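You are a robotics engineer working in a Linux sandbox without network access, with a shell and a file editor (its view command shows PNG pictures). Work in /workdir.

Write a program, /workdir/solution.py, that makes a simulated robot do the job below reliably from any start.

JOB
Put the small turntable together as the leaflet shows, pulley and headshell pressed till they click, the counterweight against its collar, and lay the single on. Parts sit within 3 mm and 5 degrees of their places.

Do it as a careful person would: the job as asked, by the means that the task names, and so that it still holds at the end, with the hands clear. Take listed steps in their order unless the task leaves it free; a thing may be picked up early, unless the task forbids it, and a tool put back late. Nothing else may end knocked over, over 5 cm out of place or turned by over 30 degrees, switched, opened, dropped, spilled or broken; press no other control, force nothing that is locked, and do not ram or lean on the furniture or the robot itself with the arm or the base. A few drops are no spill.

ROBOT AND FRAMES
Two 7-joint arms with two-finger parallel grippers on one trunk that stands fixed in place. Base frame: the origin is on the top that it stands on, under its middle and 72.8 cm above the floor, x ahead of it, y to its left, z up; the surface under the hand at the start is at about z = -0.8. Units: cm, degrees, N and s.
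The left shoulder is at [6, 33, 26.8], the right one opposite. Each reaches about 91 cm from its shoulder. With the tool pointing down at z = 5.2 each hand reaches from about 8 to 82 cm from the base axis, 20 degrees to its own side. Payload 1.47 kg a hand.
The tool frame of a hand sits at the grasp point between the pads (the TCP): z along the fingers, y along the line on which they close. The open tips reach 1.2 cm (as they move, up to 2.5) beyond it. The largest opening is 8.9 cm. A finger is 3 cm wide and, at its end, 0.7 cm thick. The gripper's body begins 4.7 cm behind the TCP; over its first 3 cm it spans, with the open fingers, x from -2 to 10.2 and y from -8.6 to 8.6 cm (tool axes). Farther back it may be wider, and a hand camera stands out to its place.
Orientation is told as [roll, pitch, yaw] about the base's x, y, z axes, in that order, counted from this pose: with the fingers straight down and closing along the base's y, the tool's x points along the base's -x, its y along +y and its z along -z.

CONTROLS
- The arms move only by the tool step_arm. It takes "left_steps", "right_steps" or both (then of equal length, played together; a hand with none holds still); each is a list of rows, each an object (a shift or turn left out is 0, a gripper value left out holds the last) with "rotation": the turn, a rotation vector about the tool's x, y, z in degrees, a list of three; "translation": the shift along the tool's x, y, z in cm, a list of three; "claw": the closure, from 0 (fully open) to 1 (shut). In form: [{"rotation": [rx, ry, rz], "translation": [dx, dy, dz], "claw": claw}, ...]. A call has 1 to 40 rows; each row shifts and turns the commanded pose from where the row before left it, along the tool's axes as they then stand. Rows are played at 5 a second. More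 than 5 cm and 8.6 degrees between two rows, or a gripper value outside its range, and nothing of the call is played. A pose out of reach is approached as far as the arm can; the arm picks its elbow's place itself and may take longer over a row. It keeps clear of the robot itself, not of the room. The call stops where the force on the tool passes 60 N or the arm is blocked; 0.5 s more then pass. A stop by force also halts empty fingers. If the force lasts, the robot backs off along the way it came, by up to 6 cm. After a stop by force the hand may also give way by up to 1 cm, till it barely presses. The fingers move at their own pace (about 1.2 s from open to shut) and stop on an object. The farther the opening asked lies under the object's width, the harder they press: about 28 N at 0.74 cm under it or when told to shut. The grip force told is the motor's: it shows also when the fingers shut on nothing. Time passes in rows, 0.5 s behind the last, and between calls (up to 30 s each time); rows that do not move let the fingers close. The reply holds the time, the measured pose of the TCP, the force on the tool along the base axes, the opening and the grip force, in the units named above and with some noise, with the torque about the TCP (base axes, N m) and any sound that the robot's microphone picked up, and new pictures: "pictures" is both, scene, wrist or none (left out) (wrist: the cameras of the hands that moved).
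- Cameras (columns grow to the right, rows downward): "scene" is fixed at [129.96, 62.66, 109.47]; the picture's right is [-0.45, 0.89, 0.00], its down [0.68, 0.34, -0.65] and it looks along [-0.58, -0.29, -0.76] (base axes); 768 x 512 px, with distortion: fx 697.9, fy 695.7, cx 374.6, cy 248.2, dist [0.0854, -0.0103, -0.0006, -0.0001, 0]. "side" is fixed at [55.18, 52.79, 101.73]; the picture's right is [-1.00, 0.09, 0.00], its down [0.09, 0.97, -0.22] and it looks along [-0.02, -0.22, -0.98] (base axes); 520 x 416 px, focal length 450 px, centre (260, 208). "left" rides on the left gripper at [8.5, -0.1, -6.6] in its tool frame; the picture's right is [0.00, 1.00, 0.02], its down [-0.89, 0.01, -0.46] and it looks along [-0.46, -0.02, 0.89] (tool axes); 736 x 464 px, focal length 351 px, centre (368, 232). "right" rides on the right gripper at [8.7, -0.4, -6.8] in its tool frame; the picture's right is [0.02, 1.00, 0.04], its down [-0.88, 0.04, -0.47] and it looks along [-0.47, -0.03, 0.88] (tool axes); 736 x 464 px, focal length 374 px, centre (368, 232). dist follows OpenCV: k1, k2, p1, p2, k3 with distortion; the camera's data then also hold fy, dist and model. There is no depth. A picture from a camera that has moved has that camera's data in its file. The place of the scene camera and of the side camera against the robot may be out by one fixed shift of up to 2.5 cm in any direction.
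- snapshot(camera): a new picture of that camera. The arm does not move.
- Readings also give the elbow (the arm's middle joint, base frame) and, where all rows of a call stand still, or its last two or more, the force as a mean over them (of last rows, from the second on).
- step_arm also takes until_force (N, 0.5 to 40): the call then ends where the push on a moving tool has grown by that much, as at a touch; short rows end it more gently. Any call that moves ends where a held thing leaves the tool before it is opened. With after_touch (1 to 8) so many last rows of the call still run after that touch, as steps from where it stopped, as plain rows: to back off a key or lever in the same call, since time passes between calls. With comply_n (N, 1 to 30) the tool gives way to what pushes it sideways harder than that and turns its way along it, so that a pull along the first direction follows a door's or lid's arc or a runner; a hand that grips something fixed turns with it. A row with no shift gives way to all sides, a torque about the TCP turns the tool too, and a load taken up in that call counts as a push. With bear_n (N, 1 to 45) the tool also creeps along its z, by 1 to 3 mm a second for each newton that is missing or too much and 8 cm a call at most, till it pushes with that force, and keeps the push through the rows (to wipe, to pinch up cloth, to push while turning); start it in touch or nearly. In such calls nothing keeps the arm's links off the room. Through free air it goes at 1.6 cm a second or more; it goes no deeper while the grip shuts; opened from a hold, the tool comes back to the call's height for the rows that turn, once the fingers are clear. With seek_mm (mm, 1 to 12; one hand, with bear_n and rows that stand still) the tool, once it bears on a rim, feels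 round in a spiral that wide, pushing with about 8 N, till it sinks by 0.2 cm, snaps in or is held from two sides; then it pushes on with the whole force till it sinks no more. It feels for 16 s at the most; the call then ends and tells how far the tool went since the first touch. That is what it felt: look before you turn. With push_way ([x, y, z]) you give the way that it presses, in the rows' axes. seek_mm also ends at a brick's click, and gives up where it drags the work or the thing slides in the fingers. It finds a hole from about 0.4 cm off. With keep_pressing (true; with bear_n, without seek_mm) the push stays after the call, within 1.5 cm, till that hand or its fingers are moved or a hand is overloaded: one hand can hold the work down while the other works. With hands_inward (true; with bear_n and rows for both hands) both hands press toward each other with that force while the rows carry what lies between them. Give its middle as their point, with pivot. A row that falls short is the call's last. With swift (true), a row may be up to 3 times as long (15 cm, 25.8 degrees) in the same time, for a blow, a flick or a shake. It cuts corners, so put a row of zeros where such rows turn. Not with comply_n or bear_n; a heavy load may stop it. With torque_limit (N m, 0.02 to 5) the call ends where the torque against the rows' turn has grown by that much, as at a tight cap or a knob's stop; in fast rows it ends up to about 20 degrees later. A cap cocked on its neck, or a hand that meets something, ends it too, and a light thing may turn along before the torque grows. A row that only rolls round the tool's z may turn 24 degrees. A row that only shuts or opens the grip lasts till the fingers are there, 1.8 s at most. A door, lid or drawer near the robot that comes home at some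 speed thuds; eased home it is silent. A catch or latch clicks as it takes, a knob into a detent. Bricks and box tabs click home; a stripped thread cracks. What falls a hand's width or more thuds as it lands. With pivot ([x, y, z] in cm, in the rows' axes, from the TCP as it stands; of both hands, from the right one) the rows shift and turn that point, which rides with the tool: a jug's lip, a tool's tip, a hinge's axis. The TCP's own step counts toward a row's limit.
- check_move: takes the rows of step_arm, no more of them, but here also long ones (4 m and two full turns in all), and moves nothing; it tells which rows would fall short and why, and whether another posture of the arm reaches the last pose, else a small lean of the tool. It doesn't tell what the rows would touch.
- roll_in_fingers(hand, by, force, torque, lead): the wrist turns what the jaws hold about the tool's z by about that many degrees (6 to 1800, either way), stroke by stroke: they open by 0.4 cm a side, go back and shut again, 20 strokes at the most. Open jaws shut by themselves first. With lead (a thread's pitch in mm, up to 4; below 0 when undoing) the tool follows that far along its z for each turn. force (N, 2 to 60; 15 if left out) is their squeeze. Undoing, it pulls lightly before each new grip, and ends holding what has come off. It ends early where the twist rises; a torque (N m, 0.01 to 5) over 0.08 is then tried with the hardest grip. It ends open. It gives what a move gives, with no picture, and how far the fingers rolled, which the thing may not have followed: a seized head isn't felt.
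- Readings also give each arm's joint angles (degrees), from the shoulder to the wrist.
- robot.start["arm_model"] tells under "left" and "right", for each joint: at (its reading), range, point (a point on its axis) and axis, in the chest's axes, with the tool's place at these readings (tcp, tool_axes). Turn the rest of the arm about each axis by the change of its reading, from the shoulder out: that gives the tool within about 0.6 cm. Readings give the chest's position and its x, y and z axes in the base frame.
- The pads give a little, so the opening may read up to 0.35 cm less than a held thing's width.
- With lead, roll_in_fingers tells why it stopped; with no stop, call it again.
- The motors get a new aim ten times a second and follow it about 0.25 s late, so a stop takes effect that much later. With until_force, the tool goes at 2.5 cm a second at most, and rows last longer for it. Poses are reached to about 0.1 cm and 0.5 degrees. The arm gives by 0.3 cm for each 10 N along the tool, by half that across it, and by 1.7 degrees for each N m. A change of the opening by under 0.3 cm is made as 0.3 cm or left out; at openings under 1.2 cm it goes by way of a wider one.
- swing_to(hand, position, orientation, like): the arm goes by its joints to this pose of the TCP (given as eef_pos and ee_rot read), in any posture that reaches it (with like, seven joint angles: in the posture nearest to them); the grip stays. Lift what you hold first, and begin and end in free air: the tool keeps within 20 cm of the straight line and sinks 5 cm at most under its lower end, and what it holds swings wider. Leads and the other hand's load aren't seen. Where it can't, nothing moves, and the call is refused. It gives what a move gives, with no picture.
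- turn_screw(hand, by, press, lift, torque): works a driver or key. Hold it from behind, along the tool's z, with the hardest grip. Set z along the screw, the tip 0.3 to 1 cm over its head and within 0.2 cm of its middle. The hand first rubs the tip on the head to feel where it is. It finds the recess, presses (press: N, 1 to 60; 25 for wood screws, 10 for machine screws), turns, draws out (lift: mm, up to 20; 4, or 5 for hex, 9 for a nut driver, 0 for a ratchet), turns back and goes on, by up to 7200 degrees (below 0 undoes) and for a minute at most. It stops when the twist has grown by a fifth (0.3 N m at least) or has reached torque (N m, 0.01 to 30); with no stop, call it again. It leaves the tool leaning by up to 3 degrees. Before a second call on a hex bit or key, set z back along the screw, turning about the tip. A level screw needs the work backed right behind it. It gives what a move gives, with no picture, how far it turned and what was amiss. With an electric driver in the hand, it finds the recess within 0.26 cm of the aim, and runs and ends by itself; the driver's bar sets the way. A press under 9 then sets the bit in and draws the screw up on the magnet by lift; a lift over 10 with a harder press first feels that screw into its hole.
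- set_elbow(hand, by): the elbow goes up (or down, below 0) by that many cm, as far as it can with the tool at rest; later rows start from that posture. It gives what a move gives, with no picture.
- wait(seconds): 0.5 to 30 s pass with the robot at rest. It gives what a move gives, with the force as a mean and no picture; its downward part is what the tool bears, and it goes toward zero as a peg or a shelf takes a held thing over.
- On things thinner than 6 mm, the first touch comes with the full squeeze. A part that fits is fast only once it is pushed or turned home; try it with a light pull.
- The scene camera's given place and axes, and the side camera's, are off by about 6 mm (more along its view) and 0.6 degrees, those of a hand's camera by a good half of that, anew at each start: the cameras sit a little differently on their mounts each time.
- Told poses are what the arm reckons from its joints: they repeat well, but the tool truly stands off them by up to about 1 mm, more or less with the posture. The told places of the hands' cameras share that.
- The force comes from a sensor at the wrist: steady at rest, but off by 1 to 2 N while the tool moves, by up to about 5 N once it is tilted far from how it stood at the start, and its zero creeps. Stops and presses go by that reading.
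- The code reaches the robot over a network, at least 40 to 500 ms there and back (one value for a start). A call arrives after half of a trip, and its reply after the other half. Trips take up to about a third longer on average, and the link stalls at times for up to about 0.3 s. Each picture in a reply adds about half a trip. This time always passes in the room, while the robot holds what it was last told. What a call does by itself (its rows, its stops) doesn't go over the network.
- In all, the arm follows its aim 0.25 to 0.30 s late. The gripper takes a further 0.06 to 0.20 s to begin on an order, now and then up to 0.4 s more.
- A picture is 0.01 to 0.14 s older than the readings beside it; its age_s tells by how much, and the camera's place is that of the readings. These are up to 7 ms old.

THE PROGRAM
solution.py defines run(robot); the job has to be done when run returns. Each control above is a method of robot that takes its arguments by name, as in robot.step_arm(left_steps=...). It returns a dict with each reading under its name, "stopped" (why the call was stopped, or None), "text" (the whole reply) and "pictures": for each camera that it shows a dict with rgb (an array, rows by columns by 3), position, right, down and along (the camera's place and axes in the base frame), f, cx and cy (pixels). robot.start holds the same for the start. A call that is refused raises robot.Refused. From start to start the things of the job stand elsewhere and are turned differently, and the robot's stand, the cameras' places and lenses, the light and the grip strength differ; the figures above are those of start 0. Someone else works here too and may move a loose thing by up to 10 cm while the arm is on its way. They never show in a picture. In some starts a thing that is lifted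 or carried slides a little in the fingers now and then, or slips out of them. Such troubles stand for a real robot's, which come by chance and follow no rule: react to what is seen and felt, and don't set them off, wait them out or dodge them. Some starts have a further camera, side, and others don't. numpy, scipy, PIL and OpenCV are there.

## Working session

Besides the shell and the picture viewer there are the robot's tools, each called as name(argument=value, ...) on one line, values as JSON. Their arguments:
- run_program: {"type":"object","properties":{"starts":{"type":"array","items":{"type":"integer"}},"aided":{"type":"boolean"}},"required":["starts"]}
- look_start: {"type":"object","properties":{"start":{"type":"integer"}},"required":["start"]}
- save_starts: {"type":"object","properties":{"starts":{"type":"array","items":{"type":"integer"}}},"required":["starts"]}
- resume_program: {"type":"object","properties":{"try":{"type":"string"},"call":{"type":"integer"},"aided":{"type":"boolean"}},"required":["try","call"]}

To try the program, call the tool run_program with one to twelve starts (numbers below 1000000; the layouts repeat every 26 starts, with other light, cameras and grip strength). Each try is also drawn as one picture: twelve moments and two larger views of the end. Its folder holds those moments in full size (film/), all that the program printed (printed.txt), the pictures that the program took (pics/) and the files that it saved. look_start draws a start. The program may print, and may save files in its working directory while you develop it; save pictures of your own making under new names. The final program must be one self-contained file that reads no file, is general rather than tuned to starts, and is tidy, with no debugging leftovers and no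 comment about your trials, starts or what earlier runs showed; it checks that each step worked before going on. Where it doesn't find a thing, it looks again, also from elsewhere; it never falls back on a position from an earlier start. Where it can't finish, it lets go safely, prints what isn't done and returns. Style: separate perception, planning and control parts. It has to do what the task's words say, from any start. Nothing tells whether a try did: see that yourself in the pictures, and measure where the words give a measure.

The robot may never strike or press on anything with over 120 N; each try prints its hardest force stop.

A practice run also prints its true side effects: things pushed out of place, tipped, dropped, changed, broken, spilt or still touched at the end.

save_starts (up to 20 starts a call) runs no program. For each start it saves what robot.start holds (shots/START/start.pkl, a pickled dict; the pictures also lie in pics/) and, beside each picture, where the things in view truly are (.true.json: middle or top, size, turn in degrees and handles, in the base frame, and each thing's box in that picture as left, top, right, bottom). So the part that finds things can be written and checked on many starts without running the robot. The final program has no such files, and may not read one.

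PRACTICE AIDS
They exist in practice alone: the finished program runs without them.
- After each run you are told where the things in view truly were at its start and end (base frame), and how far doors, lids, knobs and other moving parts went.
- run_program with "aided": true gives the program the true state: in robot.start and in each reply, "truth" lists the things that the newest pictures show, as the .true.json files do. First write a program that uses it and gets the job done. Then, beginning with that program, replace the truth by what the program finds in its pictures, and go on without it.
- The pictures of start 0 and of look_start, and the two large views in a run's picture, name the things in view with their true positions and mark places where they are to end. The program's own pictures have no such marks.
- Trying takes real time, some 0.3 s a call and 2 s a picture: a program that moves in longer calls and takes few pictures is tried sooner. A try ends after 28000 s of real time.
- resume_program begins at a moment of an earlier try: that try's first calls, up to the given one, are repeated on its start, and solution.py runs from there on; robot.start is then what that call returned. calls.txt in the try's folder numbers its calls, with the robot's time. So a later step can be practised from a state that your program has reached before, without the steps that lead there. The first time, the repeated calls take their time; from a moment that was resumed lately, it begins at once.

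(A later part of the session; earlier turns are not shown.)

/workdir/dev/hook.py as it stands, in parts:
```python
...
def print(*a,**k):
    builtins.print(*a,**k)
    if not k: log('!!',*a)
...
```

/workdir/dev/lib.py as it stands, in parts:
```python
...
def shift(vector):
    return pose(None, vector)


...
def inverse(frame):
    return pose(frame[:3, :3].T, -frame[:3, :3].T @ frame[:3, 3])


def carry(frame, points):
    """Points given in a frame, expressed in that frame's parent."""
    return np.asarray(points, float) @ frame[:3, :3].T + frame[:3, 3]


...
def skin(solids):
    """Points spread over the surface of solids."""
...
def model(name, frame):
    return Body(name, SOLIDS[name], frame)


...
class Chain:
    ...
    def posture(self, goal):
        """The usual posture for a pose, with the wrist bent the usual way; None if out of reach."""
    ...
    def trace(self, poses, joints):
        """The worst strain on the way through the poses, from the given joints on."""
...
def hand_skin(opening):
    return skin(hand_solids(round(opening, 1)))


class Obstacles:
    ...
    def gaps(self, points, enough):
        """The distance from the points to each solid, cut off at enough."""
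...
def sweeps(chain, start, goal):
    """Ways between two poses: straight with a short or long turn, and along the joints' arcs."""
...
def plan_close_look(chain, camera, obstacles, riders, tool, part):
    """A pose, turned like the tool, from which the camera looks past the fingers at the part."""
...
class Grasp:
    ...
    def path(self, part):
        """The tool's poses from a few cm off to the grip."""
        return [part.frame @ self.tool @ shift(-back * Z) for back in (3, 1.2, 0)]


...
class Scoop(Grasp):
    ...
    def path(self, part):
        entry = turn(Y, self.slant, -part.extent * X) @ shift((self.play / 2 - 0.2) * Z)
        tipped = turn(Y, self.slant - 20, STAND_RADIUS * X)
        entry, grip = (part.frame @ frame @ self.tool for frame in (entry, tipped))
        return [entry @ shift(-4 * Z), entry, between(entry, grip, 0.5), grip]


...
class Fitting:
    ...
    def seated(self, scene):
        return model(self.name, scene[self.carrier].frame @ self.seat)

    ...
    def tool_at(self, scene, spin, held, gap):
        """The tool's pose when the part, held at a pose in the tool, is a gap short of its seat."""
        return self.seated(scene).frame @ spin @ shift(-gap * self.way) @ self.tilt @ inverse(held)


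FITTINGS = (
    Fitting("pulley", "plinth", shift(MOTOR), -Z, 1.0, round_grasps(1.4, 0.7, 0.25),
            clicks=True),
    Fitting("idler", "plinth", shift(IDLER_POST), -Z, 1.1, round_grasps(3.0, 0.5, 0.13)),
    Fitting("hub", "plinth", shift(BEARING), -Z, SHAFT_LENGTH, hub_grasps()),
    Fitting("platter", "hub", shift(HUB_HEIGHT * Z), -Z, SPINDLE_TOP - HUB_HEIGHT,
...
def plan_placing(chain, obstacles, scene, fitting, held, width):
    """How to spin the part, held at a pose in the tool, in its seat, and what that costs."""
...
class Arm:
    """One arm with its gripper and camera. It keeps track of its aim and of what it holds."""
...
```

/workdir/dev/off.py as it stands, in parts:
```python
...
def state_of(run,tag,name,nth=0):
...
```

```bash
cd /workdir && cat src/60_arm.py src/32_parts.py src/34_layout.py
```

```text
# ======================================================================================
# Control: the arms
# ======================================================================================


class Setback(Exception):
    """A step did not go as planned."""


def need(value, complaint):
    """The value, unless it is missing or false."""
    if value is None or value is False or value is np.False_:
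        raise Setback(complaint)
    return value


class Arm:
    """One arm with its gripper and camera. It keeps track of its aim and of what it holds."""

    POINTING_DOWN = np.diag([-1.0, 1.0, -1.0])
    ROWS_PER_CALL = 40

    def __init__(self, robot, hand):
        self.robot, self.hand = robot, hand
        self.chain, self.mount = Chain(robot.start, hand), Mount()
        self.clicks = 0
        self.held, self.held_width = None, 0.0
        self._read(robot.start)
        self.aim, self.unloaded = self.tool, self.force
        self.camera = inverse(self.tool) @ View(robot.start["pictures"][hand], self.mount).told

    def _read(self, reply):
        angles = Rotation.from_euler("xyz", reply[f"{self.hand}_ee_rot"], degrees=True)
        self.tool = pose(angles.as_matrix() @ self.POINTING_DOWN, reply[f"{self.hand}_eef_pos"])
        self.joints = np.array(reply[f"{self.hand}_joint angles"])
        self.opening = float(np.clip(reply[f"{self.hand}_width"], 0, MAX_OPENING))
        self.force = np.array(reply.get(f"{self.hand}_mean force")
                              or reply[f"{self.hand}_contact_force"])
        self.stopped = reply["stopped"]
        self.clicks += "heard: snap" in reply["text"]
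        if self.stopped:
            self.aim = self.tool
        if self.held and self.opening < 0.3 * self.held_width:
            self.held = None
            raise Setback("it slipped out of the fingers")

    def _play(self, rows, **options):
        self._read(self.robot.step_arm(**{f"{self.hand}_steps": rows}, **options))

    def follow(self, poses, **options):
        """Moves through the poses, one a row. Tells whether nothing stopped it."""
        for first in range(0, len(poses), self.ROWS_PER_CALL):
            rows = []
            for goal in poses[first:first + self.ROWS_PER_CALL]:
                step, self.aim = inverse(self.aim) @ goal, goal
                rows.append({"translation": step[:3, 3].tolist(),
                             "rotation": vector_of(step).tolist()})
            self._play(rows, **options)
            if self.stopped:
                return False
        return True

    def move(self, *corners, pace=4.0, spin=8.0):
        """Moves along the corners, which it has to reach."""
        need(self.follow(spaced([self.aim, *corners], pace, spin)), "the arm was stopped")
        distance, angle = separation(self.aim, self.tool)
        if distance > 2 or angle > 8:
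            self.aim = self.tool
            raise Setback("the arm fell short")

    def feel(self, *corners, force, pace):
        """Moves slowly along the corners till it touches something. Tells whether it did."""
        return not self.follow(spaced([self.aim, *corners], pace, 5 * pace), until_force=force)

    def settle(self, goal, way, tolerance=0.04):
        """Goes to the goal and corrects till the tool lies on the line through it along way."""
        self.move(goal, pace=1.5)
        for _ in range(4):
            miss = np.cross(self.tool[:3, 3] - goal[:3, 3], way)
            if np.linalg.norm(miss) < tolerance:
                break
            self.aim = between(self.aim, self.tool, 0.7)
            self.move(goal)

    def press(self, way, force, reach):
        """Pushes along a way, giving way sideways, till a click, the force or the reach's end."""
        unloaded, start, clicks = self.unloaded, self.tool[:3, 3], self.clicks
        for _ in range(30):
            load = self.force - unloaded
            push = -load @ way
            if self.clicks > clicks or push > force or (self.tool[:3, 3] - start) @ way > reach:
                break
            step = (0.08 - 0.2 * way[2]) * way + 0.03 * (load + push * way)
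            if not self.follow([shift(step) @ self.aim]):
                break

    def ease(self):
        """Stops pushing."""
        self.move(self.tool, pace=0.5)

    def comb(self, depth):
        """Sets a disc down a little past its pin and draws it back in a zigzag till it catches."""
        ahead = unit(self.aim[:3, 2] * (1, 1, 0))
        start = shift(0.35 * ahead - depth * Z) @ self.aim
        self.move(shift(depth * Z) @ start, start, pace=0.3)
        self.follow([shift(0.45 * np.sin(10 * np.pi * share) * np.cross(Z, ahead)
                           - 0.8 * share * ahead) @ start for share in np.linspace(0, 1, 41)[1:]],
                    until_force=4)
        self.ease()
        pull = (self.force - self.unloaded) * (1, 1, 0)
        self.move(shift(np.clip(0.05 * pull, -0.2, 0.2)) @ self.aim)

    def seek(self, way):
        """Bears lightly along a way and feels round till the load sinks in."""
        self.follow([self.aim] * 5, bear_n=8, seek_mm=3, push_way=(way @ self.aim[:3, :3]).tolist())
        self.aim = self.tool

    def swing(self, goal):
        """Goes to the goal by the joints, into the usual posture."""
        joints = need(self.chain.posture(goal), "a pose is out of reach")
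        angles = Rotation.from_matrix(goal[:3, :3] @ self.POINTING_DOWN).as_euler("xyz", True)
        reply = self.robot.swing_to(hand=self.hand, position=goal[:3, 3].tolist(),
                                    orientation=angles.tolist(), like=joints.tolist())
        self.aim = goal
        self._read(reply)
        need(not self.stopped, "the arm was stopped")

    def open_to(self, opening):
        self.held = None
        self._play([{"claw": float(np.clip(1 - opening / MAX_OPENING, 0, 1))}])

    def grip(self, part, grasp):
        """Shuts the fingers on a part that lies between them as the grasp has it."""
        self.open_to(0)
        self.tare()
        if abs(self.opening - grasp.width) > min(0.4, 0.6 * grasp.width):
            self.open_to(grasp.opening)
            raise Setback("the fingers missed it")
        self.held, self.held_width = part.at(inverse(grasp.tool)), self.opening

    def tare(self):
        """Stands still and takes the force felt as zero."""
        self.follow([self.aim] * 3)
        self.unloaded = self.force

    def load(self):
        """What it holds, in the base frame."""
        pads = self.tool @ shift((tip_reach(self.opening) - 0.6) * Z)
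        return Body(self.held.name, self.held.solids, self.tool @ self.held.frame, pads)

    def correct_load(self, body):
        self.held = self.held.at(inverse(self.tool) @ body.frame)

    def riders(self):
        """Points on the hand and its load, in the tool's frame."""
        load = [carry(self.held.frame, skin(self.held.solids))] if self.held else []
        return np.concatenate([hand_skin(self.opening), *load])

    def body(self):
        return Body("hand", hand_solids(round(self.opening, 1)), self.tool)

    def look(self, *covers):
        """A view from its camera; covers are moving things that hide a part of the scene."""
        picture = self.robot.snapshot(camera=self.hand)["pictures"][self.hand]
        fingers = Body("fingers", self.body().solids[:6], self.tool)
        return View(picture, self.mount, [fingers, *covers, *([self.load()] if self.held else [])])


DIRECTIONS = 8


def edge_maps(view):
    """For each edge direction, how clearly such an edge lies at or next to each pixel."""
    if view.maps is None:
        dx, dy = (cv2.Sobel(view.smooth, cv2.CV_32F, *order, scale=1 / 8)
                  for order in ((1, 0), (0, 1)))
        xx, xy, yy = (np.einsum("ijk,ijk->ij", a, b) for a, b in ((dx, dx), (dx, dy), (dy, dy)))
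        grain = max(2.0, 2 * np.sqrt(np.percentile(xx + yy, 30)))
        maps = []
        for x, y, _ in (toward(180 * k / DIRECTIONS).tolist() for k in range(DIRECTIONS)):
            across = np.sqrt(np.abs(x * x * xx + 2 * x * y * xy + y * y * yy))
            clear = across - 1.5 * np.sqrt(np.abs(xx + yy - across ** 2)) - grain
            for side in (-1, 1):
                step = np.array([[1, 0, side * x], [0, 1, side * y]])
                clear *= across >= cv2.warpAffine(across, step, across.shape[::-1])
            clear = (255 * np.sqrt(np.clip(clear / 8, 0, 1))).astype(np.uint8)
            maps.append(cv2.GaussianBlur(cv2.dilate(clear, np.ones((3, 3))), (0, 0), 0.8))
        view.maps = np.array(maps)
    return view.maps


def floor_under(points, bodies):
    """The height and the paint of whatever lies under each point."""
    eye = points.mean(0) + 2000 * Z
    rays = unit(points - eye)
    depth, paints = cast(eye, rays, bodies)
    return eye[2] + np.minimum(depth, 2100) * rays[:, 2], paints


def ramp(value, none, full):
    return np.clip((value - none) / (full - none), 0, 1)


def likeness(paint, rgb, deck):
    """How much colours look like a paint, in a camera that shows the deck with the given hues."""
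    red, yellow, light = np.moveaxis(hues(rgb) - np.float32(deck), -1, 0)
    if paint == "brass":
        return ramp(yellow, 0.08, 0.2)
    if paint == "teal":
        return ramp(red, -0.15, -0.35)
    grey = ramp(red + 1.5 * yellow, 0.27, 0.1) * ramp(red, -0.4, -0.25) * ramp(light, -0.5, -0.35)
    grey *= ramp(np.abs(red) + np.abs(yellow) + np.abs(light), -0.03, 0.12)
    if paint == "black":
        glare = 0.3 * grey
        return np.maximum(ramp(light, -0.22, -0.36) * ramp(red, 0.3, 0.15), glare)
    return grey


def in_sight(view, points, border=3):
    clear = np.isinf(cast(view.eye, unit(points - view.eye), view.fingers)[0])
    return clear & view.shows(view.project(points), border)


def likely_spots(name, views, known, centre, reach, count):
    """Places near the centre where all views show a patch of the part's paint and size."""
    body = laid(name, ATTITUDES[name][0][0], ORIGIN, 0)
    radius = np.sort(body.solids[0].half)[1:].mean()
    grid = level_grid(centre, reach, 0.6)
    points = grid.reshape(-1, 3)
    floors, paints = floor_under(points, known)
    points[:, 2] = floors + body.middle[2]
    alike = (paints == body.solids[0].paint).reshape(grid.shape[:2]).astype(np.float32)
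    unexplained = cv2.blur(alike, (5, 5)).ravel() < 0.15
    total, seen = np.zeros(len(points)), np.full(len(points), 0.7)
    for view in views:
        paint = likeness(body.solids[0].paint, view.smooth, view.mount.deck)
        size = radius * view.focal[0] / (view.eye[2] - centre[2])
        inner, outer = (cv2.blur(paint, (int(share * size) | 1,) * 2) for share in (1.8, 4.5))
        shown = in_sight(view, points)
        total += shown * sample(inner - 0.9 * outer, view.project(grid)).ravel()
        seen += shown
    scores, spots = total / seen * unexplained * (paints != ""), []
    while len(spots) < count and scores.max() > 0.05:
        spots.append(points[scores.argmax()])
        scores[np.linalg.norm((points - spots[-1])[:, :2], axis=1) < 1.2 + radius] = 0
    return spots


def slide_over(body, views, reach):
    """Slides the body sideways to where the pictures have most edges along its own."""
    offsets = level_grid(ORIGIN, reach, 0.2).reshape(-1, 3)
    found, total = np.zeros(len(offsets)), 10.0
    for view in views:
        points, normals, weights = visible_edges(body, view.eye)
        chosen = slice(None, None, 1 + len(points) // 60)
        points, normals, weights = points[chosen], normals[chosen], weights[chosen]
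        pixels = view.project(points)
        along = view.project(points + 0.01 * unit(np.cross(normals, points - view.eye))) - pixels
        layers = np.rint((heading(along.T) + 90) * DIRECTIONS / 180).astype(int) % DIRECTIONS
        moves = view.project(body.middle + offsets) - view.project(body.middle)
        places = np.clip(np.rint(pixels + moves[:, None]), 0, view.size - 1).astype(int)
        found += edge_maps(view)[layers, places[..., 1], places[..., 0]] @ weights / 255
        total += weights.sum()
    return found.max() / total, body.at(shift(offsets[found.argmax()]) @ body.frame)


def nearest_views(views, point, count=4):
    showing = [view for view in views if in_sight(view, np.array([point]), 15)[0]]
    return sorted(showing, key=lambda view: -view.scale(point))[:count]


def core(body):
    """Points well inside the body's main solid."""
    solid = body.solids[0]
    return carry(body.frame @ solid.frame, list(product((-0.6, 0, 0.6), repeat=3)) * solid.half)


def main_colours(body, view, others=()):
    """The colours that a view shows where the body's main paint should be."""
    solid, points = body.solids[0], core(body)
    rays, pixels = unit(points - view.eye), view.project(points)
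    depth, paints = cast(view.eye, rays, [body])
    cover, _ = cast(view.eye, rays, apart_from(body, [*others, *view.fingers]))
    shown = (paints == solid.paint) & (depth < cover)
    return sample(view.smooth, pixels[None])[0][shown & view.shows(pixels)]


def belief(body, views, others):
    """How well the views confirm the body at its pose, by its edges and its paint."""
    paint = np.concatenate([likeness(body.solids[0].paint, main_colours(body, view, others),
                                     view.mount.deck) for view in views])
    return edge_support(body, views, others) * ramp(paint.sum() / len(views), 0, 6)


def laid(name, rotation, spot, floor):
    """The part in an attitude with its middle over a spot and its lowest point on the floor."""
    body = model(name, rotation)
    lowest = carry(rotation, skin(body.solids))[:, 2].min()
    return body.at(shift((*(spot - body.middle)[:2], floor - lowest)) @ rotation)


def attitudes(tilts, step=15, axis=Y):
    return [turn(Z, yaw) @ turn(axis, tilt) for tilt in tilts for yaw in range(0, 360, step)]


# The attitudes in which each part can lie, the likelier ones first.
ATTITUDES = {
    "pulley": ([pose(), turn(X, 180)], attitudes([90], 30)),
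    "idler": ([pose()], attitudes([22], 45), attitudes([90])),
    "hub": ([pose()], attitudes([34, 60, 90, 137], 20)),
    "adaptor": ([pose()], attitudes([20], 45), attitudes([90])),
    "counterweight": (attitudes([90])[:12], [pose()]),
    "headshell": (attitudes([0]), attitudes([90, -60, 165], axis=X)),
    "tone arm": (attitudes([0, 10], 4), attitudes([90, -90], 4, X)),
}


def squared(body, views, known):
    """A loose part that seems nearly square to the floor, fitted as resting on it."""
    for square in (Z, -Z, body.up * (1, 1, 0)):
        if angle_between(body.up, square) < 22 / max(body.extent, 2):
            body = body.at(aligning(body.up, square, body.middle) @ body.frame)
            return fit(body, views, LEVEL, known, (2, 1.5))
    return body


def rests(body, known):
    """Whether the body touches something known without lying inside it."""
    outer, inner = (np.min([other.distance(points) for other in known], axis=0)
                    for points in (carry(body.frame, skin(body.solids)), core(body)))
    return outer.min() < 0.6 and np.mean(inner < 0) < 0.2


def find_small_part(name, views, known, centre, reach):
    """The part at the pose that the views confirm best; None if none is likely."""
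    spots = likely_spots(name, views, known, centre, reach, 10)
    trials = sorted(product(range(len(spots)), range(len(ATTITUDES[name]))), key=sum)
    best, best_belief, best_spot = None, LIKELY, None
    for index, tier in trials:
        spot, near = spots[index], nearest_views(views, spots[index])
        if len(near) < 2 or (best_belief > SURE and index != best_spot):
            continue
        floors, _ = floor_under(level_grid(spot, 1.5, 0.75).reshape(-1, 3), known)
        levels, counts = np.unique(floors.round(1), return_counts=True)
        guesses = [slide_over(laid(name, attitude, spot, floor), near, 1.8)
                   for attitude in ATTITUDES[name][tier] for floor in levels[counts > 5]]
        for score, guess in sorted(guesses, key=lambda pair: -pair[0])[:3]:
            if score > 0.2:
                body = squared(fit(guess, near, FREE, known, (4, 3, 3, 2, 1.5)), near, known)
                plausible = rests(body, known) and len(nearest_views(near, body.middle)) > 1
                trust = belief(body, near, known) * plausible * 0.9 ** tier
                if trust > best_belief:
                    best, best_belief, best_spot = body, trust, index
    return best


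PARTS = ("platter", "single", "tone arm", "hub", "adaptor", "headshell", "idler", "counterweight",
         "pulley")
STANDS = {"platter": shift(PLATTER_STAND), "single": shift(SINGLE_STAND),
          "tone arm": shift(ARM_STAND) @ turn(Z, 90)}


def find_plinth(assembly, views, centre, reach, freedom):
    """The plinth with what it carries; None if the views do not show it."""
    rough, _ = match_from_above(assembly, DECK, views, centre, reach, 0.5, range(0, 360, 4))
    guesses = [fit(rough.at(rough.frame @ turn(Z, flip)), views, freedom, (), FAR[1:])
               for flip in (0, 180)]
    supports = [edge_support(guess, views) for guess in guesses]
    return guesses[np.argmax(supports)] if max(supports) > LIKELY else None


def confirmed(body, views, known, freedom=FREE):
    """The loose part fitted anew near its pose; None if the views do not show it there."""
    body = squared(best_fit(body, views, freedom, known)[0], views, known)
    return body if belief(body, views, known) > LIKELY else None


def find_disc(name, views, known, centre, reach):
    """A disc near the centre, at whichever height the views agree on it."""
    matches = [match_from_above(model(name, pose()), 0.5, views, centre * (1, 1, 0) + height * Z,
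                                reach, 0.5, [0]) for height in range(0, 12, 2)]
    rough, _ = max(matches, key=lambda match: match[1])
    return confirmed(fit(rough, views, FREE, known, FAR[:2]), views, known)


def find_layout(views, centre):
    """The board, the plinth and the parts on stands; this also calibrates the views' camera."""
    calibrate_by_texture(views)
    board, _ = find_board(views, centre, 20)
    plinth = find_plinth(model("plinth", pose()), views, board.position, 25, LEVEL)
    if plinth is None:
        return [board]
    deck = np.concatenate([main_colours(plinth, view) for view in views])
    views[0].mount.deck = np.median(hues(deck), axis=0)
    board = board.at(shift((plinth.position - board.position) * Z) @ board.frame)
    board = fit(board, views, (2, 2, 0.1, 0, 0, 5), [plinth], FAR[1:])
    parts = [confirmed(model(name, board.frame @ stand), views, [board, plinth], LEVEL)
             for name, stand in STANDS.items()]
    return calibrate_by_edges(views, [board, plinth, *filter(None, parts)], LEVEL)


def review(scene, names, views, centre, reach):
    """Checks the named parts that the views show, and searches near the centre for missing ones.

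    The first is forgotten if it is not found; the others then still count as being in the way.
    """
    before = [scene[name] for name in names[1:] if name in scene]
    for name in names:
        near = nearest_views(views, scene[name].middle) if name in scene else []
        if len(near) > 1:
            body = confirmed(scene[name], near, scene.others())
            scene.put(body) if body else scene.forget(name)
    for name in names:
        if name not in scene:
            search = find_small_part if name in ATTITUDES else find_disc
            scene.put(*filter(None, [search(name, views, scene.others(), centre, reach)]))
    scene.put(*(body for body in before if body.name not in scene))
```

```bash
cd /workdir && cat src/00_head.py src/12_models.py; cat dev/off.py; cat dev/ed.py
```

```text
"""Assembles the small turntable in the order of its leaflet and lays the single on.

Lengths are in cm, angles in degrees, forces in N; poses are 4 x 4 matrices in the base frame.
The file has five parts: geometry, models, perception, planning and control.
"""

from contextlib import contextmanager
from copy import copy
from dataclasses import dataclass, field, replace
from functools import lru_cache
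from itertools import combinations, product

import cv2
import numpy as np
from scipy.optimize import least_squares
from scipy.spatial.distance import cdist
from scipy.spatial.transform import Rotation

# ======================================================================================
# Geometry
# ======================================================================================

X, Y, Z = np.eye(3)


def unit(v):
    v = np.asarray(v, float)
    return v / np.maximum(np.linalg.norm(v, axis=-1, keepdims=True), 1e-12)


def pose(rotation=None, position=(0, 0, 0)):
    result = np.eye(4)
    if rotation is not None:
        result[:3, :3] = rotation
    result[:3, 3] = position
    return result


def shift(vector):
    return pose(None, vector)


def rotation_of(vector):
    """Rotation matrix of a rotation vector in degrees."""
    return cv2.Rodrigues(np.radians(np.asarray(vector, float)))[0]


def vector_of(rotation):
    """Rotation vector in degrees of a rotation matrix or pose."""
    return Rotation.from_matrix(rotation[:3, :3]).as_rotvec(degrees=True)


def turn(axis, angle, about=(0, 0, 0)):
    rotation = rotation_of(unit(axis) * angle)
    return pose(rotation, about - rotation @ about)


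def inverse(frame):
    return pose(frame[:3, :3].T, -frame[:3, :3].T @ frame[:3, 3])


def carry(frame, points):
    """Points given in a frame, expressed in that frame's parent."""
    return np.asarray(points, float) @ frame[:3, :3].T + frame[:3, 3]


def heading(vector):
    return np.degrees(np.arctan2(vector[1], vector[0]))


def toward(angle):
    return np.array([np.cos(np.radians(angle)), np.sin(np.radians(angle)), 0.0])


def wrapped(angle):
    return (angle + 180) % 360 - 180


def angle_between(a, b):
    return np.degrees(np.arccos(np.clip(unit(a) @ unit(b), -1, 1)))


def aligning(a, b, about=(0, 0, 0)):
    """The shortest turn that takes direction a to direction b."""
    axis = np.cross(a, b)
    if np.linalg.norm(axis) < 1e-9:
        axis = np.cross(a, Y if abs(unit(a)[1]) < 0.9 else X)
    return turn(axis, angle_between(a, b), about)


def between(start, end, share):
    """The pose at a share of the straight way from start to end."""
    rotation = rotation_of(share * vector_of(end @ inverse(start))) @ start[:3, :3]
    return pose(rotation, start[:3, 3] + share * (end[:3, 3] - start[:3, 3]))


def separation(a, b):
    """Distance and angle between two poses."""
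    return np.linalg.norm(a[:3, 3] - b[:3, 3]), np.linalg.norm(vector_of(inverse(a) @ b))


ORIGIN = np.zeros(3)

# Seats in the plinth's frame, whose origin lies under its middle.
DECK = 4.2
BEARING = np.array([-3.5, 0.0, 5.6])
IDLER_POST = np.array([-6.91, -2.39, 5.9])
MOTOR = np.array([-8.77, -3.69, 5.6])
ARM_POST = np.array([9.5, 6.2, 6.8])
ARM_REST = np.array([9.5, -2.8, 0.0])

# The tone arm's frame: origin under its pivot, x along the tube toward the headshell.
TUBE = np.array([0.0, 0.0, 2.4])
COLLAR_FACE, STUB_END, TUBE_END, PLUG_END = -1.6, -4.0, 11.2, 12.0

# The hub's frame has its origin under its disc; the headshell's lies in its socket's mouth.
HUB_HEIGHT, SHAFT_LENGTH, SPINDLE_TOP = 1.6, 1.5, 3.7
PLATTER_HEIGHT = 1.0
HEADSHELL_FOOT = -1.25

# Holders in the board's frame, whose origin lies in the middle of its top.
BOARD_HALF, BOARD_HEIGHT = np.array([39.0, 15.0]), 0.9
PLATTER_STAND = np.array([-24.2, -3.8, 2.2])
SINGLE_STAND = np.array([25.8, -3.8, 2.5])
ARM_STAND = np.array([-36.2, -2.9, 2.6])
HUB_STAND = np.array([20.45, 11.2, 1.6])
CRADLE = np.array([-10.9, 11.2, 0.0])
STAND_RADIUS = 3.0


def post(top, radius, paint, foot=DECK, **options):
    return Rod(top, Z, (foot - top[2], 0), radius, paint, **options)


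SOLIDS = {
    "plinth": (
        Block((-13, -9.5, 4.1), (13, 9.5, DECK), "cream"),
        Block((-13.5, -10, 0), (13.5, 10, 4.1), "wood", traced=False),
        post(BEARING, 0.9, "brass"),
        Spot(BEARING, Z, 0.43, "hole"),
        post(IDLER_POST, 0.6, "steel"),
        Rod(IDLER_POST, Z, (-0.2, 1.1), 0.25, "steel", 0.12),
        post(MOTOR, 1.0, "black"),
        Rod(MOTOR, Z, (-0.2, 1.0), 0.2, "steel", 0.1),
        post(ARM_POST, 1.4, "black", DECK - 0.15, bevel=0.15),
        Rod(ARM_POST, Z, (-0.2, 1.9), 0.4, "steel", 0.15),
        Block(ARM_REST + (-0.5, -0.5, DECK), ARM_REST + (0.5, 0.5, 8.2), "black"),
        Block(ARM_REST + (-0.9, -0.5, 8.0), ARM_REST + (0.9, 0.5, 9.8), "black", traced=False),
    ),
    "pulley": (
        Rod(ORIGIN, Z, (0, 1.4), 0.7, "brass", 0.1),
        Spot(ORIGIN, -Z, 0.25, "hole"),
    ),
    "idler": (
        Rod(ORIGIN, Z, (0, 1.0), 1.5, "black", 0.08),
        Spot(Z, Z, 0.8, "white"),
        Spot(Z, Z, 0.26, "hole"),
    ),
    "hub": (
        Rod(ORIGIN, Z, (0, HUB_HEIGHT), 2.6, "steel", 0.08),
        Rod(ORIGIN, Z, (1.3, SPINDLE_TOP), 0.35, "steel", 0.2),
        Rod(ORIGIN, Z, (-SHAFT_LENGTH, 0.2), 0.4, "steel", 0.1),
    ),
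    "platter": (
        Rod(ORIGIN, Z, (0, PLATTER_HEIGHT), 7.5, "teal", 0.08),
        Spot(PLATTER_HEIGHT * Z, Z, 0.38, "hole"),
    ),
    "tone arm": (
        Rod(ORIGIN, Z, (0, 3.0), 1.1, "black", 0.1),
        Rod(TUBE, X, (0, TUBE_END), 0.4, "steel"),
        Rod(TUBE, X, (TUBE_END - 0.2, PLUG_END), 0.25, "brass", 0.1),
        Rod(TUBE, X, (COLLAR_FACE, 0), 0.6, "black"),
        Rod(TUBE, X, (STUB_END, 0), 0.35, "steel", 0.1),
    ),
    "counterweight": (
        Rod(ORIGIN, Z, (-0.8, 0.8), 1.2, "brass", 0.08),
        Spot(0.8 * Z, Z, 0.39, "hole"),
        Spot(-0.8 * Z, -Z, 0.39, "hole"),
    ),
    "headshell": (
        Block((1.0, -0.79, 0.07), (4.16, 0.79, 0.33), "black"),
        Rod(ORIGIN, X, (0, 1.2), 0.55, "black"),
        Block((1.68, -0.7, HEADSHELL_FOOT), (3.88, 0.7, 0.07), "yellow", 0.05),
        Rod(np.array([3.0, 0.75, 0.22]), unit((0, 0.75, 0.16)), (0, 0.8), 0.11, "steel"),
        Rod(np.array([3.0, 1.5, 0.38]), unit((0, 0.6, 0.42)), (0, 0.75), 0.11, "steel"),
    ),
    "adaptor": (
        Rod(ORIGIN, Z, (0, 1.4), 1.85, "steel", 0.08),
        Spot(1.4 * Z, Z, 0.39, "hole"),
    ),
    "single": (
        Rod(ORIGIN, Z, (0, 0.18), 8.75, "black"),
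        Spot(0.18 * Z, Z, 4.33, "orange"),
        Spot(0.18 * Z, Z, 1.9, "hole"),
    ),
    "board": (
        Block((*-BOARD_HALF + 0.4, -0.05), (*BOARD_HALF - 0.4, 0), "red"),
        Block((*-BOARD_HALF, -BOARD_HEIGHT), (*BOARD_HALF, -0.06), "wood", traced=False),
        post(PLATTER_STAND, STAND_RADIUS, "wood", 0, traced=False),
        Rod(PLATTER_STAND, Z, (0, 0.8), 0.3, "wood", traced=False),
        post(SINGLE_STAND, STAND_RADIUS, "wood", 0, traced=False),
        Rod(SINGLE_STAND, Z, (0, 0.6), 1.8, "wood"),
        post(ARM_STAND, 1.4, "wood", 0),
        Rod(ARM_STAND, Z, (0, 1.9), 0.4, "wood", traced=False),
        Block(ARM_STAND + (-0.9, 8.3, -2.6), ARM_STAND + (0.9, 9.3, 3.0), "wood", traced=False),
        post(HUB_STAND, 1.3, "wood", 0),
        Block(CRADLE + (-1.5, -1.1, 0), CRADLE + (-1.1, 1.1, 0.55), "wood"),
        Block(CRADLE + (1.1, -1.1, 0), CRADLE + (1.5, 1.1, 0.55), "wood"),
    ),
    "table": (Block((-52, -19, -5), (52, 28, -BOARD_HEIGHT), "wood", traced=False),),
    "anything": (Block((-40, -16, 0), (40, 22, 11), "white", traced=False),),
    "leaflet": (Block((-45, -12, 0), (40, 0, 30), "white", traced=False,
                      frame=shift((0, -17, -BOARD_HEIGHT)) @ turn(X, 24)),
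                Block((-45, -45, 0), (40, -29, 26), "white", traced=False)),
}


def model(name, frame):
    return Body(name, SOLIDS[name], frame)


class Scene:
    """What is known of the things: their poses, and which parts are on the plinth."""

    def __init__(self):
        self.bodies, self.last_seen, self.assembled = {}, {}, ["plinth"]

    def __getitem__(self, name):
        return self.bodies[name]

    def __contains__(self, name):
        return name in self.bodies

    def put(self, *bodies):
        for body in bodies:
            self.bodies[body.name], self.last_seen[body.name] = body, body.middle
            if body.name == "board":
                self.put(model("table", body.frame))

    def forget(self, name):
        self.bodies.pop(name, None)

    def others(self, *names):
        return [body for name, body in self.bodies.items() if name not in names]

    def assembly(self):
        return joined([self[name] for name in self.assembled])

    def move_assembly(self, frame):
        change = frame @ inverse(self["plinth"].frame)
        self.put(*(self[name].at(change @ self[name].frame) for name in self.assembled))


MAX_OPENING = 8.89


def tip_reach(opening):
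    """How far the fingertips stand beyond the TCP; they swing on 5.5 cm links."""
    return np.sqrt(5.5 ** 2 - (opening / 2 - 0.9) ** 2) - 3.0


@lru_cache(maxsize=None)
def hand_solids(opening):
    """The fingers (first six), then the knuckles, housing and camera, in the tool frame."""
    pad, tip = opening / 2, tip_reach(opening)
    knuckle = np.interp(opening, (0, 2.2, 5.3, MAX_OPENING), (5.1, 6.15, 7.5, 8.6))
    knuckle_z = np.interp(opening, (0, 2.2, 5.3, MAX_OPENING), (-4.0, -4.3, -5.1, -6.5))
    pieces = [((-1.5, pad, tip - 3.9), (1.5, pad + 0.65, tip)),
              ((-1.0, pad + 0.6, tip - 3.9), (1.0, pad + 1.35, tip - 1.15)),
              ((-1.7, pad + 0.3, -5.0), (1.7, pad + 1.8, tip - 3.9)),
              ((-1.5, pad + 1.5, -6.0), (1.5, pad + 3.0, tip - 5.4)),
              ((-1.0, 3.0, -8.0), (1.0, knuckle, knuckle_z))]
    boxes = [(np.multiply(low, (1, side, 1)), np.multiply(high, (1, side, 1)))
             for low, high in pieces for side in (-1, 1)]
    boxes += [((-2.4, -5.15, -15), (3.9, 5.15, -4.7)), ((-5.8, -2.2, -15), (-2.0, 2.2, -7.8)),
              ((6.8, -2.6, -10.5), (12.0, 2.6, -5.6)), ((3.5, -1.0, -13), (8.0, 1.0, -9.0))]
    return tuple(Block(low, high, "black", traced=False) for low, high in boxes)


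import sys;sys.path.insert(0,'/workdir/dev')
from lib import *
import pickle,json,glob,time
from viz import overlay,fit_dims
from rect import tile,rect
exec(open('/workdir/dev/dbg.py').read().split('VIEWLOG=[]')[0])
STARTS=sorted(int(p.split('/')[-2]) for p in glob.glob('/workdir/shots/*/start.pkl'))
def truth(s):
    T={}
    for f in glob.glob(f'/workdir/shots/{s}/pics/*.true.json'):
        for t in json.load(open(f))['things']: T[t['name']]=t
    return T
def load(s):
    return pickle.load(open(f'/workdir/shots/{s}/start.pkl','rb')),from_truth(truth(s).values())
def views_of(run,mount=None):
    f=glob.glob(f'/workdir/runs/{run}*/log.pkl')[0];V,extra=pickle.load(open(f,'rb'));out=[]
    for p,c,fs in V:
        m=mount or Mount()
        if not mount: m.correction=c
        if not isinstance(p['rgb'],np.ndarray) or p['rgb'].ndim<3: p['rgb']=cv2.imdecode(np.asarray(p['rgb']),1)
        out.append(View(p,m,[Body(n,hand_solids(o)[:k],fr) if n in('fingers','hand') else model(n,fr) for n,fr,o,k in fs]))
    return out,extra
SURVEYS=(0,27,2,3,31,6,58,7,8,9,11,38)
def survey_of(s):
    m=Mount();raw,_=pickle.load(open(f'/workdir/runs/009_start{s}/log.pkl','rb'))
    V=[View({**p,'rgb':cv2.imdecode(p['rgb'],1)},m,[Body(n,hand_solids(o)[:k],fr) for n,fr,o,k in fs]) for p,c,fs in raw[-9:-1]]
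    m.correction,bs=pickle.load(open('/workdir/dev/survey.pkl','rb'))[s];S=Scene();S.put(*[model(*b) for b in bs])
    m.deck=np.median(hues(np.concatenate([main_colours(S["plinth"],v) for v in V])),0);return V,S
def state_of(run,tag,name,nth=0):
    V,ST=views_of(run);st=[s for s in ST if s[1].startswith(tag) and s[2]==name][nth]
    S=Scene();S.put(*[model(n,f) for n,f in st[3] if n!='table']);S.assembled=st[4]
    start=pickle.load(open('/workdir/shots/0/start.pkl','rb'))
    class A: pass
    a=A();a.n=st[0];a.held=st[5] and model(*st[5]);a.aim,a.tool,a.corr,a.deck,a.rcorr,a.rtool=st[6:12]
    a.chain=Chain(start,'left');a.rchain=Chain(start,'right');a.V=V;a.S=S
    a.obst=lambda *ig:Obstacles([*S.others(*ig),Body('hand',hand_solids(8.9),a.rtool),model('leaflet',S['board'].frame)])
    return a
def why(a,name,part,grasp):
    bodies=[*a.S.others(name),Body('hand',hand_solids(8.9),a.rtool),model('leaflet',a.S['board'].frame)]
    path=grasp.path(part)
    g=min((min(Obstacles([b]).gaps(carry(f,hand_skin(grasp.opening)),2).min() for f in path),b.name) for b in bodies)
    q=a.chain.posture(path[0])
    return '%s %.2f q%s %s'%(g[1],g[0],None if q is None else q.round().astype(int),'' if q is None else round(a.chain.trace(path,q),1))
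def sub(p,*pairs):
    import glob
    p=glob.glob('/workdir/src/'+p+'*')[0] if p.isdigit() else p
    s=open(p).read()
    for a,b in zip(pairs[::2],pairs[1::2]):
        assert s.count(a)==1,(p,a,s.count(a));s=s.replace(a,b)
    open(p,'w').write(s)
```

```bash
cd /workdir && cat lg.sh ev.sh; cat dev/hook.py; ls runs | tail -12; for r in 0 2 3; do echo == $r; grep -n '!!' runs/016_start$r/log.txt | cut -c1-200; done
```

```text
#!/bin/bash
# lg.sh run from to : compact log excerpt
f=$(ls -d runs/$1*/ | head -1)log.txt
sed -n "/${2:-.}/,/${3:-ZZZ}/p" $f | sed -e 's/ q\[[^]]*\]//' -e 's/; the commanded pose.*//' -e 's/ (left hand): the force on the tool changed by as much as was asked/ F/' -e 's/ l step_//' -e "s/'until_force'/uf/" -e "s/hardest press of base[^|]*|//" -e "s/stops so far: [0-9]*//" | grep -v "snap left\|snap right" | cut -c1-${W:-200}
#!/bin/bash
# ev.sh run pattern before [nth]: lines before an event
W=${W:-170} ./lg.sh $1 | grep -v "^best_fit\|^wide_fit\|^-- measure\|^sits" | awk -v p="$2" -v b=$3 -v n=${4:-1} '{a[NR]=$0} $0~p{c++; if(c==n){for(i=NR-b;i<=NR;i++)print a[i]; exit}}'; echo
# ---- dev hooks: log what the program decides
import traceback
SPY=None;STATES=[]
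def centre_of(b):
    c={'hub':1.1*Z,'tone arm':(4,0,1.5),'headshell':(2.1,.7,-.17),'plinth':4.9*Z}.get(b.name)
    return b.middle if c is None else carry(b.frame,c)
def vs(b):
    t=[v for k,v in SPY.truth.items() if NAMES.get(k)==b.name]
    s='%s %s tilt %.1f yaw %.1f'%(b.name,centre_of(b),angle_between(b.up,Z),heading(b.frame[:3,0]))
    return s+(' ERR %s (tilt %s yaw %s)'%(centre_of(b)-t[0]['centre'],t[0].get('tilt'),t[0].get('yaw')) if t else '')
def hook(owner,name,after=None,before=None):
    f=globals()[name] if owner is None else getattr(owner,name)
    def g(*a,**k):
        if before: log(before(*a,**k))
        t=time.time();r=f(*a,**k)
        if after: log(name+':',after(r,*a,**k),'(%.0fs)'%(time.time()-t) if time.time()-t>3 and owner is None else '')
        return r
    if owner is None: globals()[name]=g
    else: setattr(owner,name,g)
def keep(s,tag):
    STATES.append((SPY.n,tag,s.name,[(b.name,b.frame) for b in s.scene.others()],list(s.scene.assembled),s.arm.held and (s.arm.held.name,s.arm.held.frame),s.arm.aim,s.arm.tool,s.arm.mount.correction,s.arm.mount.deck,s.bench.lookout.mount.correction,s.bench.lookout.tool))
    return '-- %s %s @%d'%(tag,s.name,SPY.n)
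hook(Step,'attempt',before=lambda s,n:'==== '+keep(s,'attempt %d'%n))
for m in ('take','offer','push_home','let_go','put_back','press_down'): hook(Step,m,before=lambda s,m=m:keep(s,m))
hook(Step,'track_part',lambda r,*a:vs(r))
hook(Step,'measure_load',lambda r,s,*a:'%s | held %s %s'%(vs(s.arm.load()),s.arm.held.middle,s.arm.held.up),lambda s,*a:keep(s,'measure')+' held %s'%s.arm.held.middle)
hook(Step,'to_go',lambda r,*a:'%.2f'%r)
hook(Step,'sits',lambda r,s:'%s %s'%(r,np.round(s.fitting.shortfall(s.scene,s.scene[s.name]),2) if s.name in s.scene else ''))
_bf,_wf=best_fit,wide_fit
hook(None,'best_fit',lambda r,*a:'%.2f %s'%(r[1],vs(r[0])))
def wide_fit(*a):
    global best_fit
    h,best_fit=best_fit,_bf
    try: return _wf(*a)
    finally: best_fit=h
hook(None,'wide_fit',lambda r,*a:'%.2f %s'%(r[1],vs(r[0])))
hook(Job,'inspect',before=lambda j,v:'==== '+keep(j.steps[-1],'inspect'))
import builtins
def print(*a,**k):
    builtins.print(*a,**k)
    if not k: log('!!',*a)
hook(None,'find_plinth',lambda r,*a:r and vs(r))
hook(None,'find_small_part',lambda r,n,*a:n+' '+str(r and vs(r)))
hook(None,'find_disc',lambda r,n,*a:n+' '+str(r and vs(r)))
hook(None,'plan_picking',lambda r,c,o,s,f:r and 'grasp %d side %.0f cost %.1f'%(f.grasps.index(r[1]) if r[1] in f.grasps else -1,heading((r[0].frame@r[1].tool)[:3,0]),grasp_cost(c,o,*r)))
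_run=run
def run(robot):
    global SPY
    SPY=Spy(robot)
    try: _run(SPY)
    except Exception: log(traceback.format_exc());print(traceback.format_exc()[-500:])
    finally: dump_views(STATES)
013_start6
013_start7
014_start4
015_start4
016_start0
016_start10
016_start2
016_start3
016_start5
016_start7
016_start8
016_start9
== 0
310:!! tone arm: it found no way there; nothing moved
318:!! tone arm: it found no way there; nothing moved
324:!! tone arm: a pose is out of reach
330:!! tone arm: a pose is out of reach
333:!! letting go: a pose is out of reach
336:!! letting go: a pose is out of reach
339:!! letting go: a pose is out of reach
340:!! Not fitted: tone arm, counterweight, headshell, adaptor, single.
== 2
55:!! pulley: the fingers met something
94:!! pulley: it slipped out of the fingers
375:!! tone arm: it found no way there; nothing moved
382:!! tone arm: it found no way there; nothing moved
388:!! tone arm: a pose is out of reach
394:!! tone arm: a pose is out of reach
397:!! letting go: a pose is out of reach
400:!! letting go: a pose is out of reach
403:!! letting go: a pose is out of reach
404:!! Not fitted: tone arm, counterweight, headshell, adaptor, single.
== 3
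61:!! pulley: it slipped out of the fingers
98:!! pulley: the fingers missed it
321:!! platter: a pose is out of reach
476:!! counterweight: it slipped out of the fingers
493:!! counterweight: there is no way to grasp it
511:!! counterweight: there is no way to grasp it
526:!! counterweight: there is no way to grasp it
528:!! Not fitted: counterweight, headshell, adaptor, single.
```

```bash
cd /workdir && for r in 0 2; do ./ev.sh 016_start$r "found no way" 9; done; ./ev.sh 016_start3 "platter: a pose" 8; cat > /tmp/r1.py <<'E'
import sys;sys.path.insert(0,'/workdir/dev')
from off import *
np.set_printoptions(precision=1,suppress=True,linewidth=150)
for run in ('016_start0','016_start2'):
    a=state_of(run,'offer','tone arm');f=[f for f in FITTINGS if f.name=='tone arm'][0]
    riders=np.concatenate([hand_skin(2.2),carry(a.held.frame,skin(a.held.solids))])
    spin,c=plan_placing(a.chain,a.obst(),a.S,f,a.held.frame,2.2)
    g0=f.tool_at(a.S,spin,a.held.frame,0)
    goal=plan_close_look(a.chain,Arm.__new__(Arm) and inverse(a.tool)@a.tool@ (lambda v:inverse(v.fingers[0].frame)@v.told)([v for v in a.V if v.fingers][2]),a.obst(),riders,g0,model('tone arm',f.seated(a.S).frame))
    q0=a.chain.posture(a.aim);q1=a.chain.posture(goal)
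    print(run,a.aim[:3,3],q0,goal[:3,3],q1,a.chain.posture(g0))
    ob=a.obst()
    for margin in (3,1.5):
      needed=np.min([ob.gaps(carry(e,riders),margin) for e in (a.aim,goal)],0)-.1
      for i,sw in enumerate(sweeps(a.chain,a.aim,goal)):
        out=[]
        for h in min(a.aim[2,3],goal[2,3])+np.array([0,2,4,7,10,14,19,25]):
            poses=[shift(max(h-fr[2,3],0)*Z)@fr for fr in sw]
            ok=all((ob.gaps(carry(p,riders),margin)>=needed).all() for p in poses)
            out.append('%d%s%.1f'%(h,'+' if ok else '-',a.chain.trace([*poses[1:],goal],q0)))
        print(margin,i,len(sw),*out)
E
python3 /tmp/r1.py
```

```text
  #151 276.7 1  p[22.12,17.81,8.79] r[0.0,20.2,-90.1] F[0.0,-0.3,-0.2] w3.35 
  #152 279.4 10 {uf: 7} p[22.11,18.81,5.98] r[0.0,20.3,-90.1] F[0.0,-0.4,-0.3] w3.35 
  #153 281.2 1  p[22.14,18.79,5.98] r[0.1,20.2,-90.1] F[1.2,-0.3,0.0] w2.2 
  #154 282.5 3  p[22.14,18.79,5.98] r[0.1,20.2,-90.1] F[1.4,-0.5,-0.1] w2.2 
  ~ tone arm [22.1, 22.6, 4.2] -> [22.0, 22.6, 8.2] -179.0 90
  #155 284.6 7  p[22.08,18.83,9.92] r[0.0,20.2,-90.1] F[0.1,-0.3,-0.4] w2.2 
-- offer tone arm @155
  ~ tone arm [22.0, 22.6, 8.2] -> [68.6, 33.3, 17.7] 4.0 90
  #156 290.4 25  p[68.32,37.12,19.49] r[0.1,19.9,93.4] F[-0.3,-0.2,-0.5] w2.2 
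!! tone arm: it found no way there; nothing moved

  #186 320.6 1  p[17.12,17.52,9.1] r[0.0,20.5,-88.6] F[0.0,0.3,0.0] w3.35 
  #187 323.3 10 {uf: 7} p[17.09,18.55,6.29] r[0.0,20.5,-88.5] F[-0.1,0.3,0.0] w3.35 
  #188 324.8 1  p[17.12,18.56,6.18] r[0.1,20.5,-88.5] F[0.9,0.1,0.3] w2.2 
  #189 326.1 3  p[17.12,18.56,6.18] r[0.1,20.5,-88.5] F[1.1,0.1,0.2] w2.2 
  ~ tone arm [17.0, 22.3, 4.5] -> [17.0, 22.3, 8.6] -177.0 90
  #190 328.2 7  p[17.17,18.51,10.23] r[0.0,20.5,-88.6] F[-0.1,0.1,-0.2] w2.2 
-- offer tone arm @190
  ~ tone arm [17.0, 22.3, 8.6] -> [17.0, 22.2, 22.4] -177.0 90
  #191 331.3 6  p[17.12,18.48,24.03] r[0.0,20.5,-88.6] F[-0.3,0.1,-0.2] w2.2 
!! tone arm: it found no way there; nothing moved

-- let_go hub @162
  #163 264.0 1  p[61.05,9.32,7.58] r[-0.3,12.4,-175.4] F[-0.4,0.4,0.7] w6.14 
  #164 266.1 7  p[60.13,9.23,11.5] r[-0.3,12.5,-175.4] F[-0.4,0.5,0.6] w6.14 
==== -- attempt 0 platter @165
-- take platter @165
plan_picking: grasp 0 side 9 cost 1.1 
  #166 269.9 1  p[60.15,9.25,11.49] r[-0.3,12.4,-175.3] F[-0.4,0.5,0.4] w3.96 
  #167 272.6 6  p[60.12,9.23,24.01] r[0.1,12.3,-175.3] F[-0.5,0.5,0.6] w3.96 
!! platter: a pose is out of reach

016_start0 [22.1 18.8 10. ] [ 52.5 -26.4   0.  163.8 -14.   59.5 151.4] [68.3 37.1 19.5] [ -10.7   34.1    0.    76.5   20.7   73.3 -104.2] [  -0.7   39.5    0.    83.6   23.6   58.3 -100.3]
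3 0 22 9+0.7 11+0.7 13+1.2 16+inf 19+inf 23+inf 28+inf 34+inf
3 1 22 9+inf 11+inf 13+inf 16+inf 19+inf 23+inf 28+inf 34+inf
3 2 22 9+0.4 11+0.6 13+0.8 16+1.3 19+1.6 23+inf 28+inf 34+inf
3 3 22 9+inf 11+inf 13+inf 16+inf 19+inf 23+inf 28+inf 34+inf
3 4 22 9+inf 11+inf 13+inf 16+inf 19+inf 23+inf 28+inf 34+inf
3 5 22 9+inf 11+inf 13+inf 16+inf 19+inf 23+inf 28+inf 34+inf
3 6 88 9-0.4 11-0.6 13-0.9 16-1.4 19+inf 23+inf 28+inf 34+inf
1.5 0 22 9+0.7 11+0.7 13+1.2 16+inf 19+inf 23+inf 28+inf 34+inf
1.5 1 22 9+inf 11+inf 13+inf 16+inf 19+inf 23+inf 28+inf 34+inf
1.5 2 22 9+0.4 11+0.6 13+0.8 16+1.3 19+1.6 23+inf 28+inf 34+inf
1.5 3 22 9+inf 11+inf 13+inf 16+inf 19+inf 23+inf 28+inf 34+inf
1.5 4 22 9+inf 11+inf 13+inf 16+inf 19+inf 23+inf 28+inf 34+inf
1.5 5 22 9+inf 11+inf 13+inf 16+inf 19+inf 23+inf 28+inf 34+inf
1.5 6 88 9+0.4 11+0.6 13+0.9 16+1.4 19+inf 23+inf 28+inf 34+inf
016_start2 [17.1 18.5 10.3] [ 62.4 -33.2   0.  167.4  -9.6  64.2 159.4] [48.2  7.6 20.2] [ 36.6  18.2   0.   96.7 -11.8  81.5 147. ] [ 35.5  19.5   0.  111.8 -13.2  65.3 149.7]
3 0 15 10-1.1 12-1.3 14-1.7 17-inf 20-inf 24-inf 29-inf 35-inf
3 1 15 10-1.1 12-1.4 14-1.7 17-inf 20-inf 24-inf 29-inf 35-inf
3 2 15 10-1.1 12-1.3 14-1.7 17-inf 20-inf 24-inf 29-inf 35-inf
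3 3 36 10-inf 12-inf 14-inf 17+inf 20+inf 24-inf 29-inf 35-inf
3 4 36 10-inf 12-inf 14-inf 17-inf 20-inf 24-inf 29-inf 35-inf
3 5 36 10-inf 12-inf 14-inf 17-inf 20-inf 24-inf 29-inf 35-inf
3 6 26 10-1.4 12-1.7 14-2.0 17-inf 20-inf 24-inf 29-inf 35-inf
1.5 0 15 10+1.1 12+1.3 14+1.7 17+inf 20+inf 24-inf 29-inf 35-inf
1.5 1 15 10+1.1 12+1.4 14+1.7 17+inf 20+inf 24-inf 29-inf 35-inf
1.5 2 15 10+1.1 12+1.3 14+1.7 17+inf 20+inf 24-inf 29-inf 35-inf
1.5 3 36 10+inf 12+inf 14+inf 17+inf 20+inf 24-inf 29-inf 35-inf
1.5 4 36 10+inf 12+inf 14+inf 17+inf 20+inf 24-inf 29-inf 35-inf
1.5 5 36 10-inf 12-inf 14-inf 17-inf 20+inf 24-inf 29-inf 35-inf
1.5 6 26 10-1.4 12-1.7 14-2.0 17-inf 20-inf 24-inf 29-inf 35-inf
```

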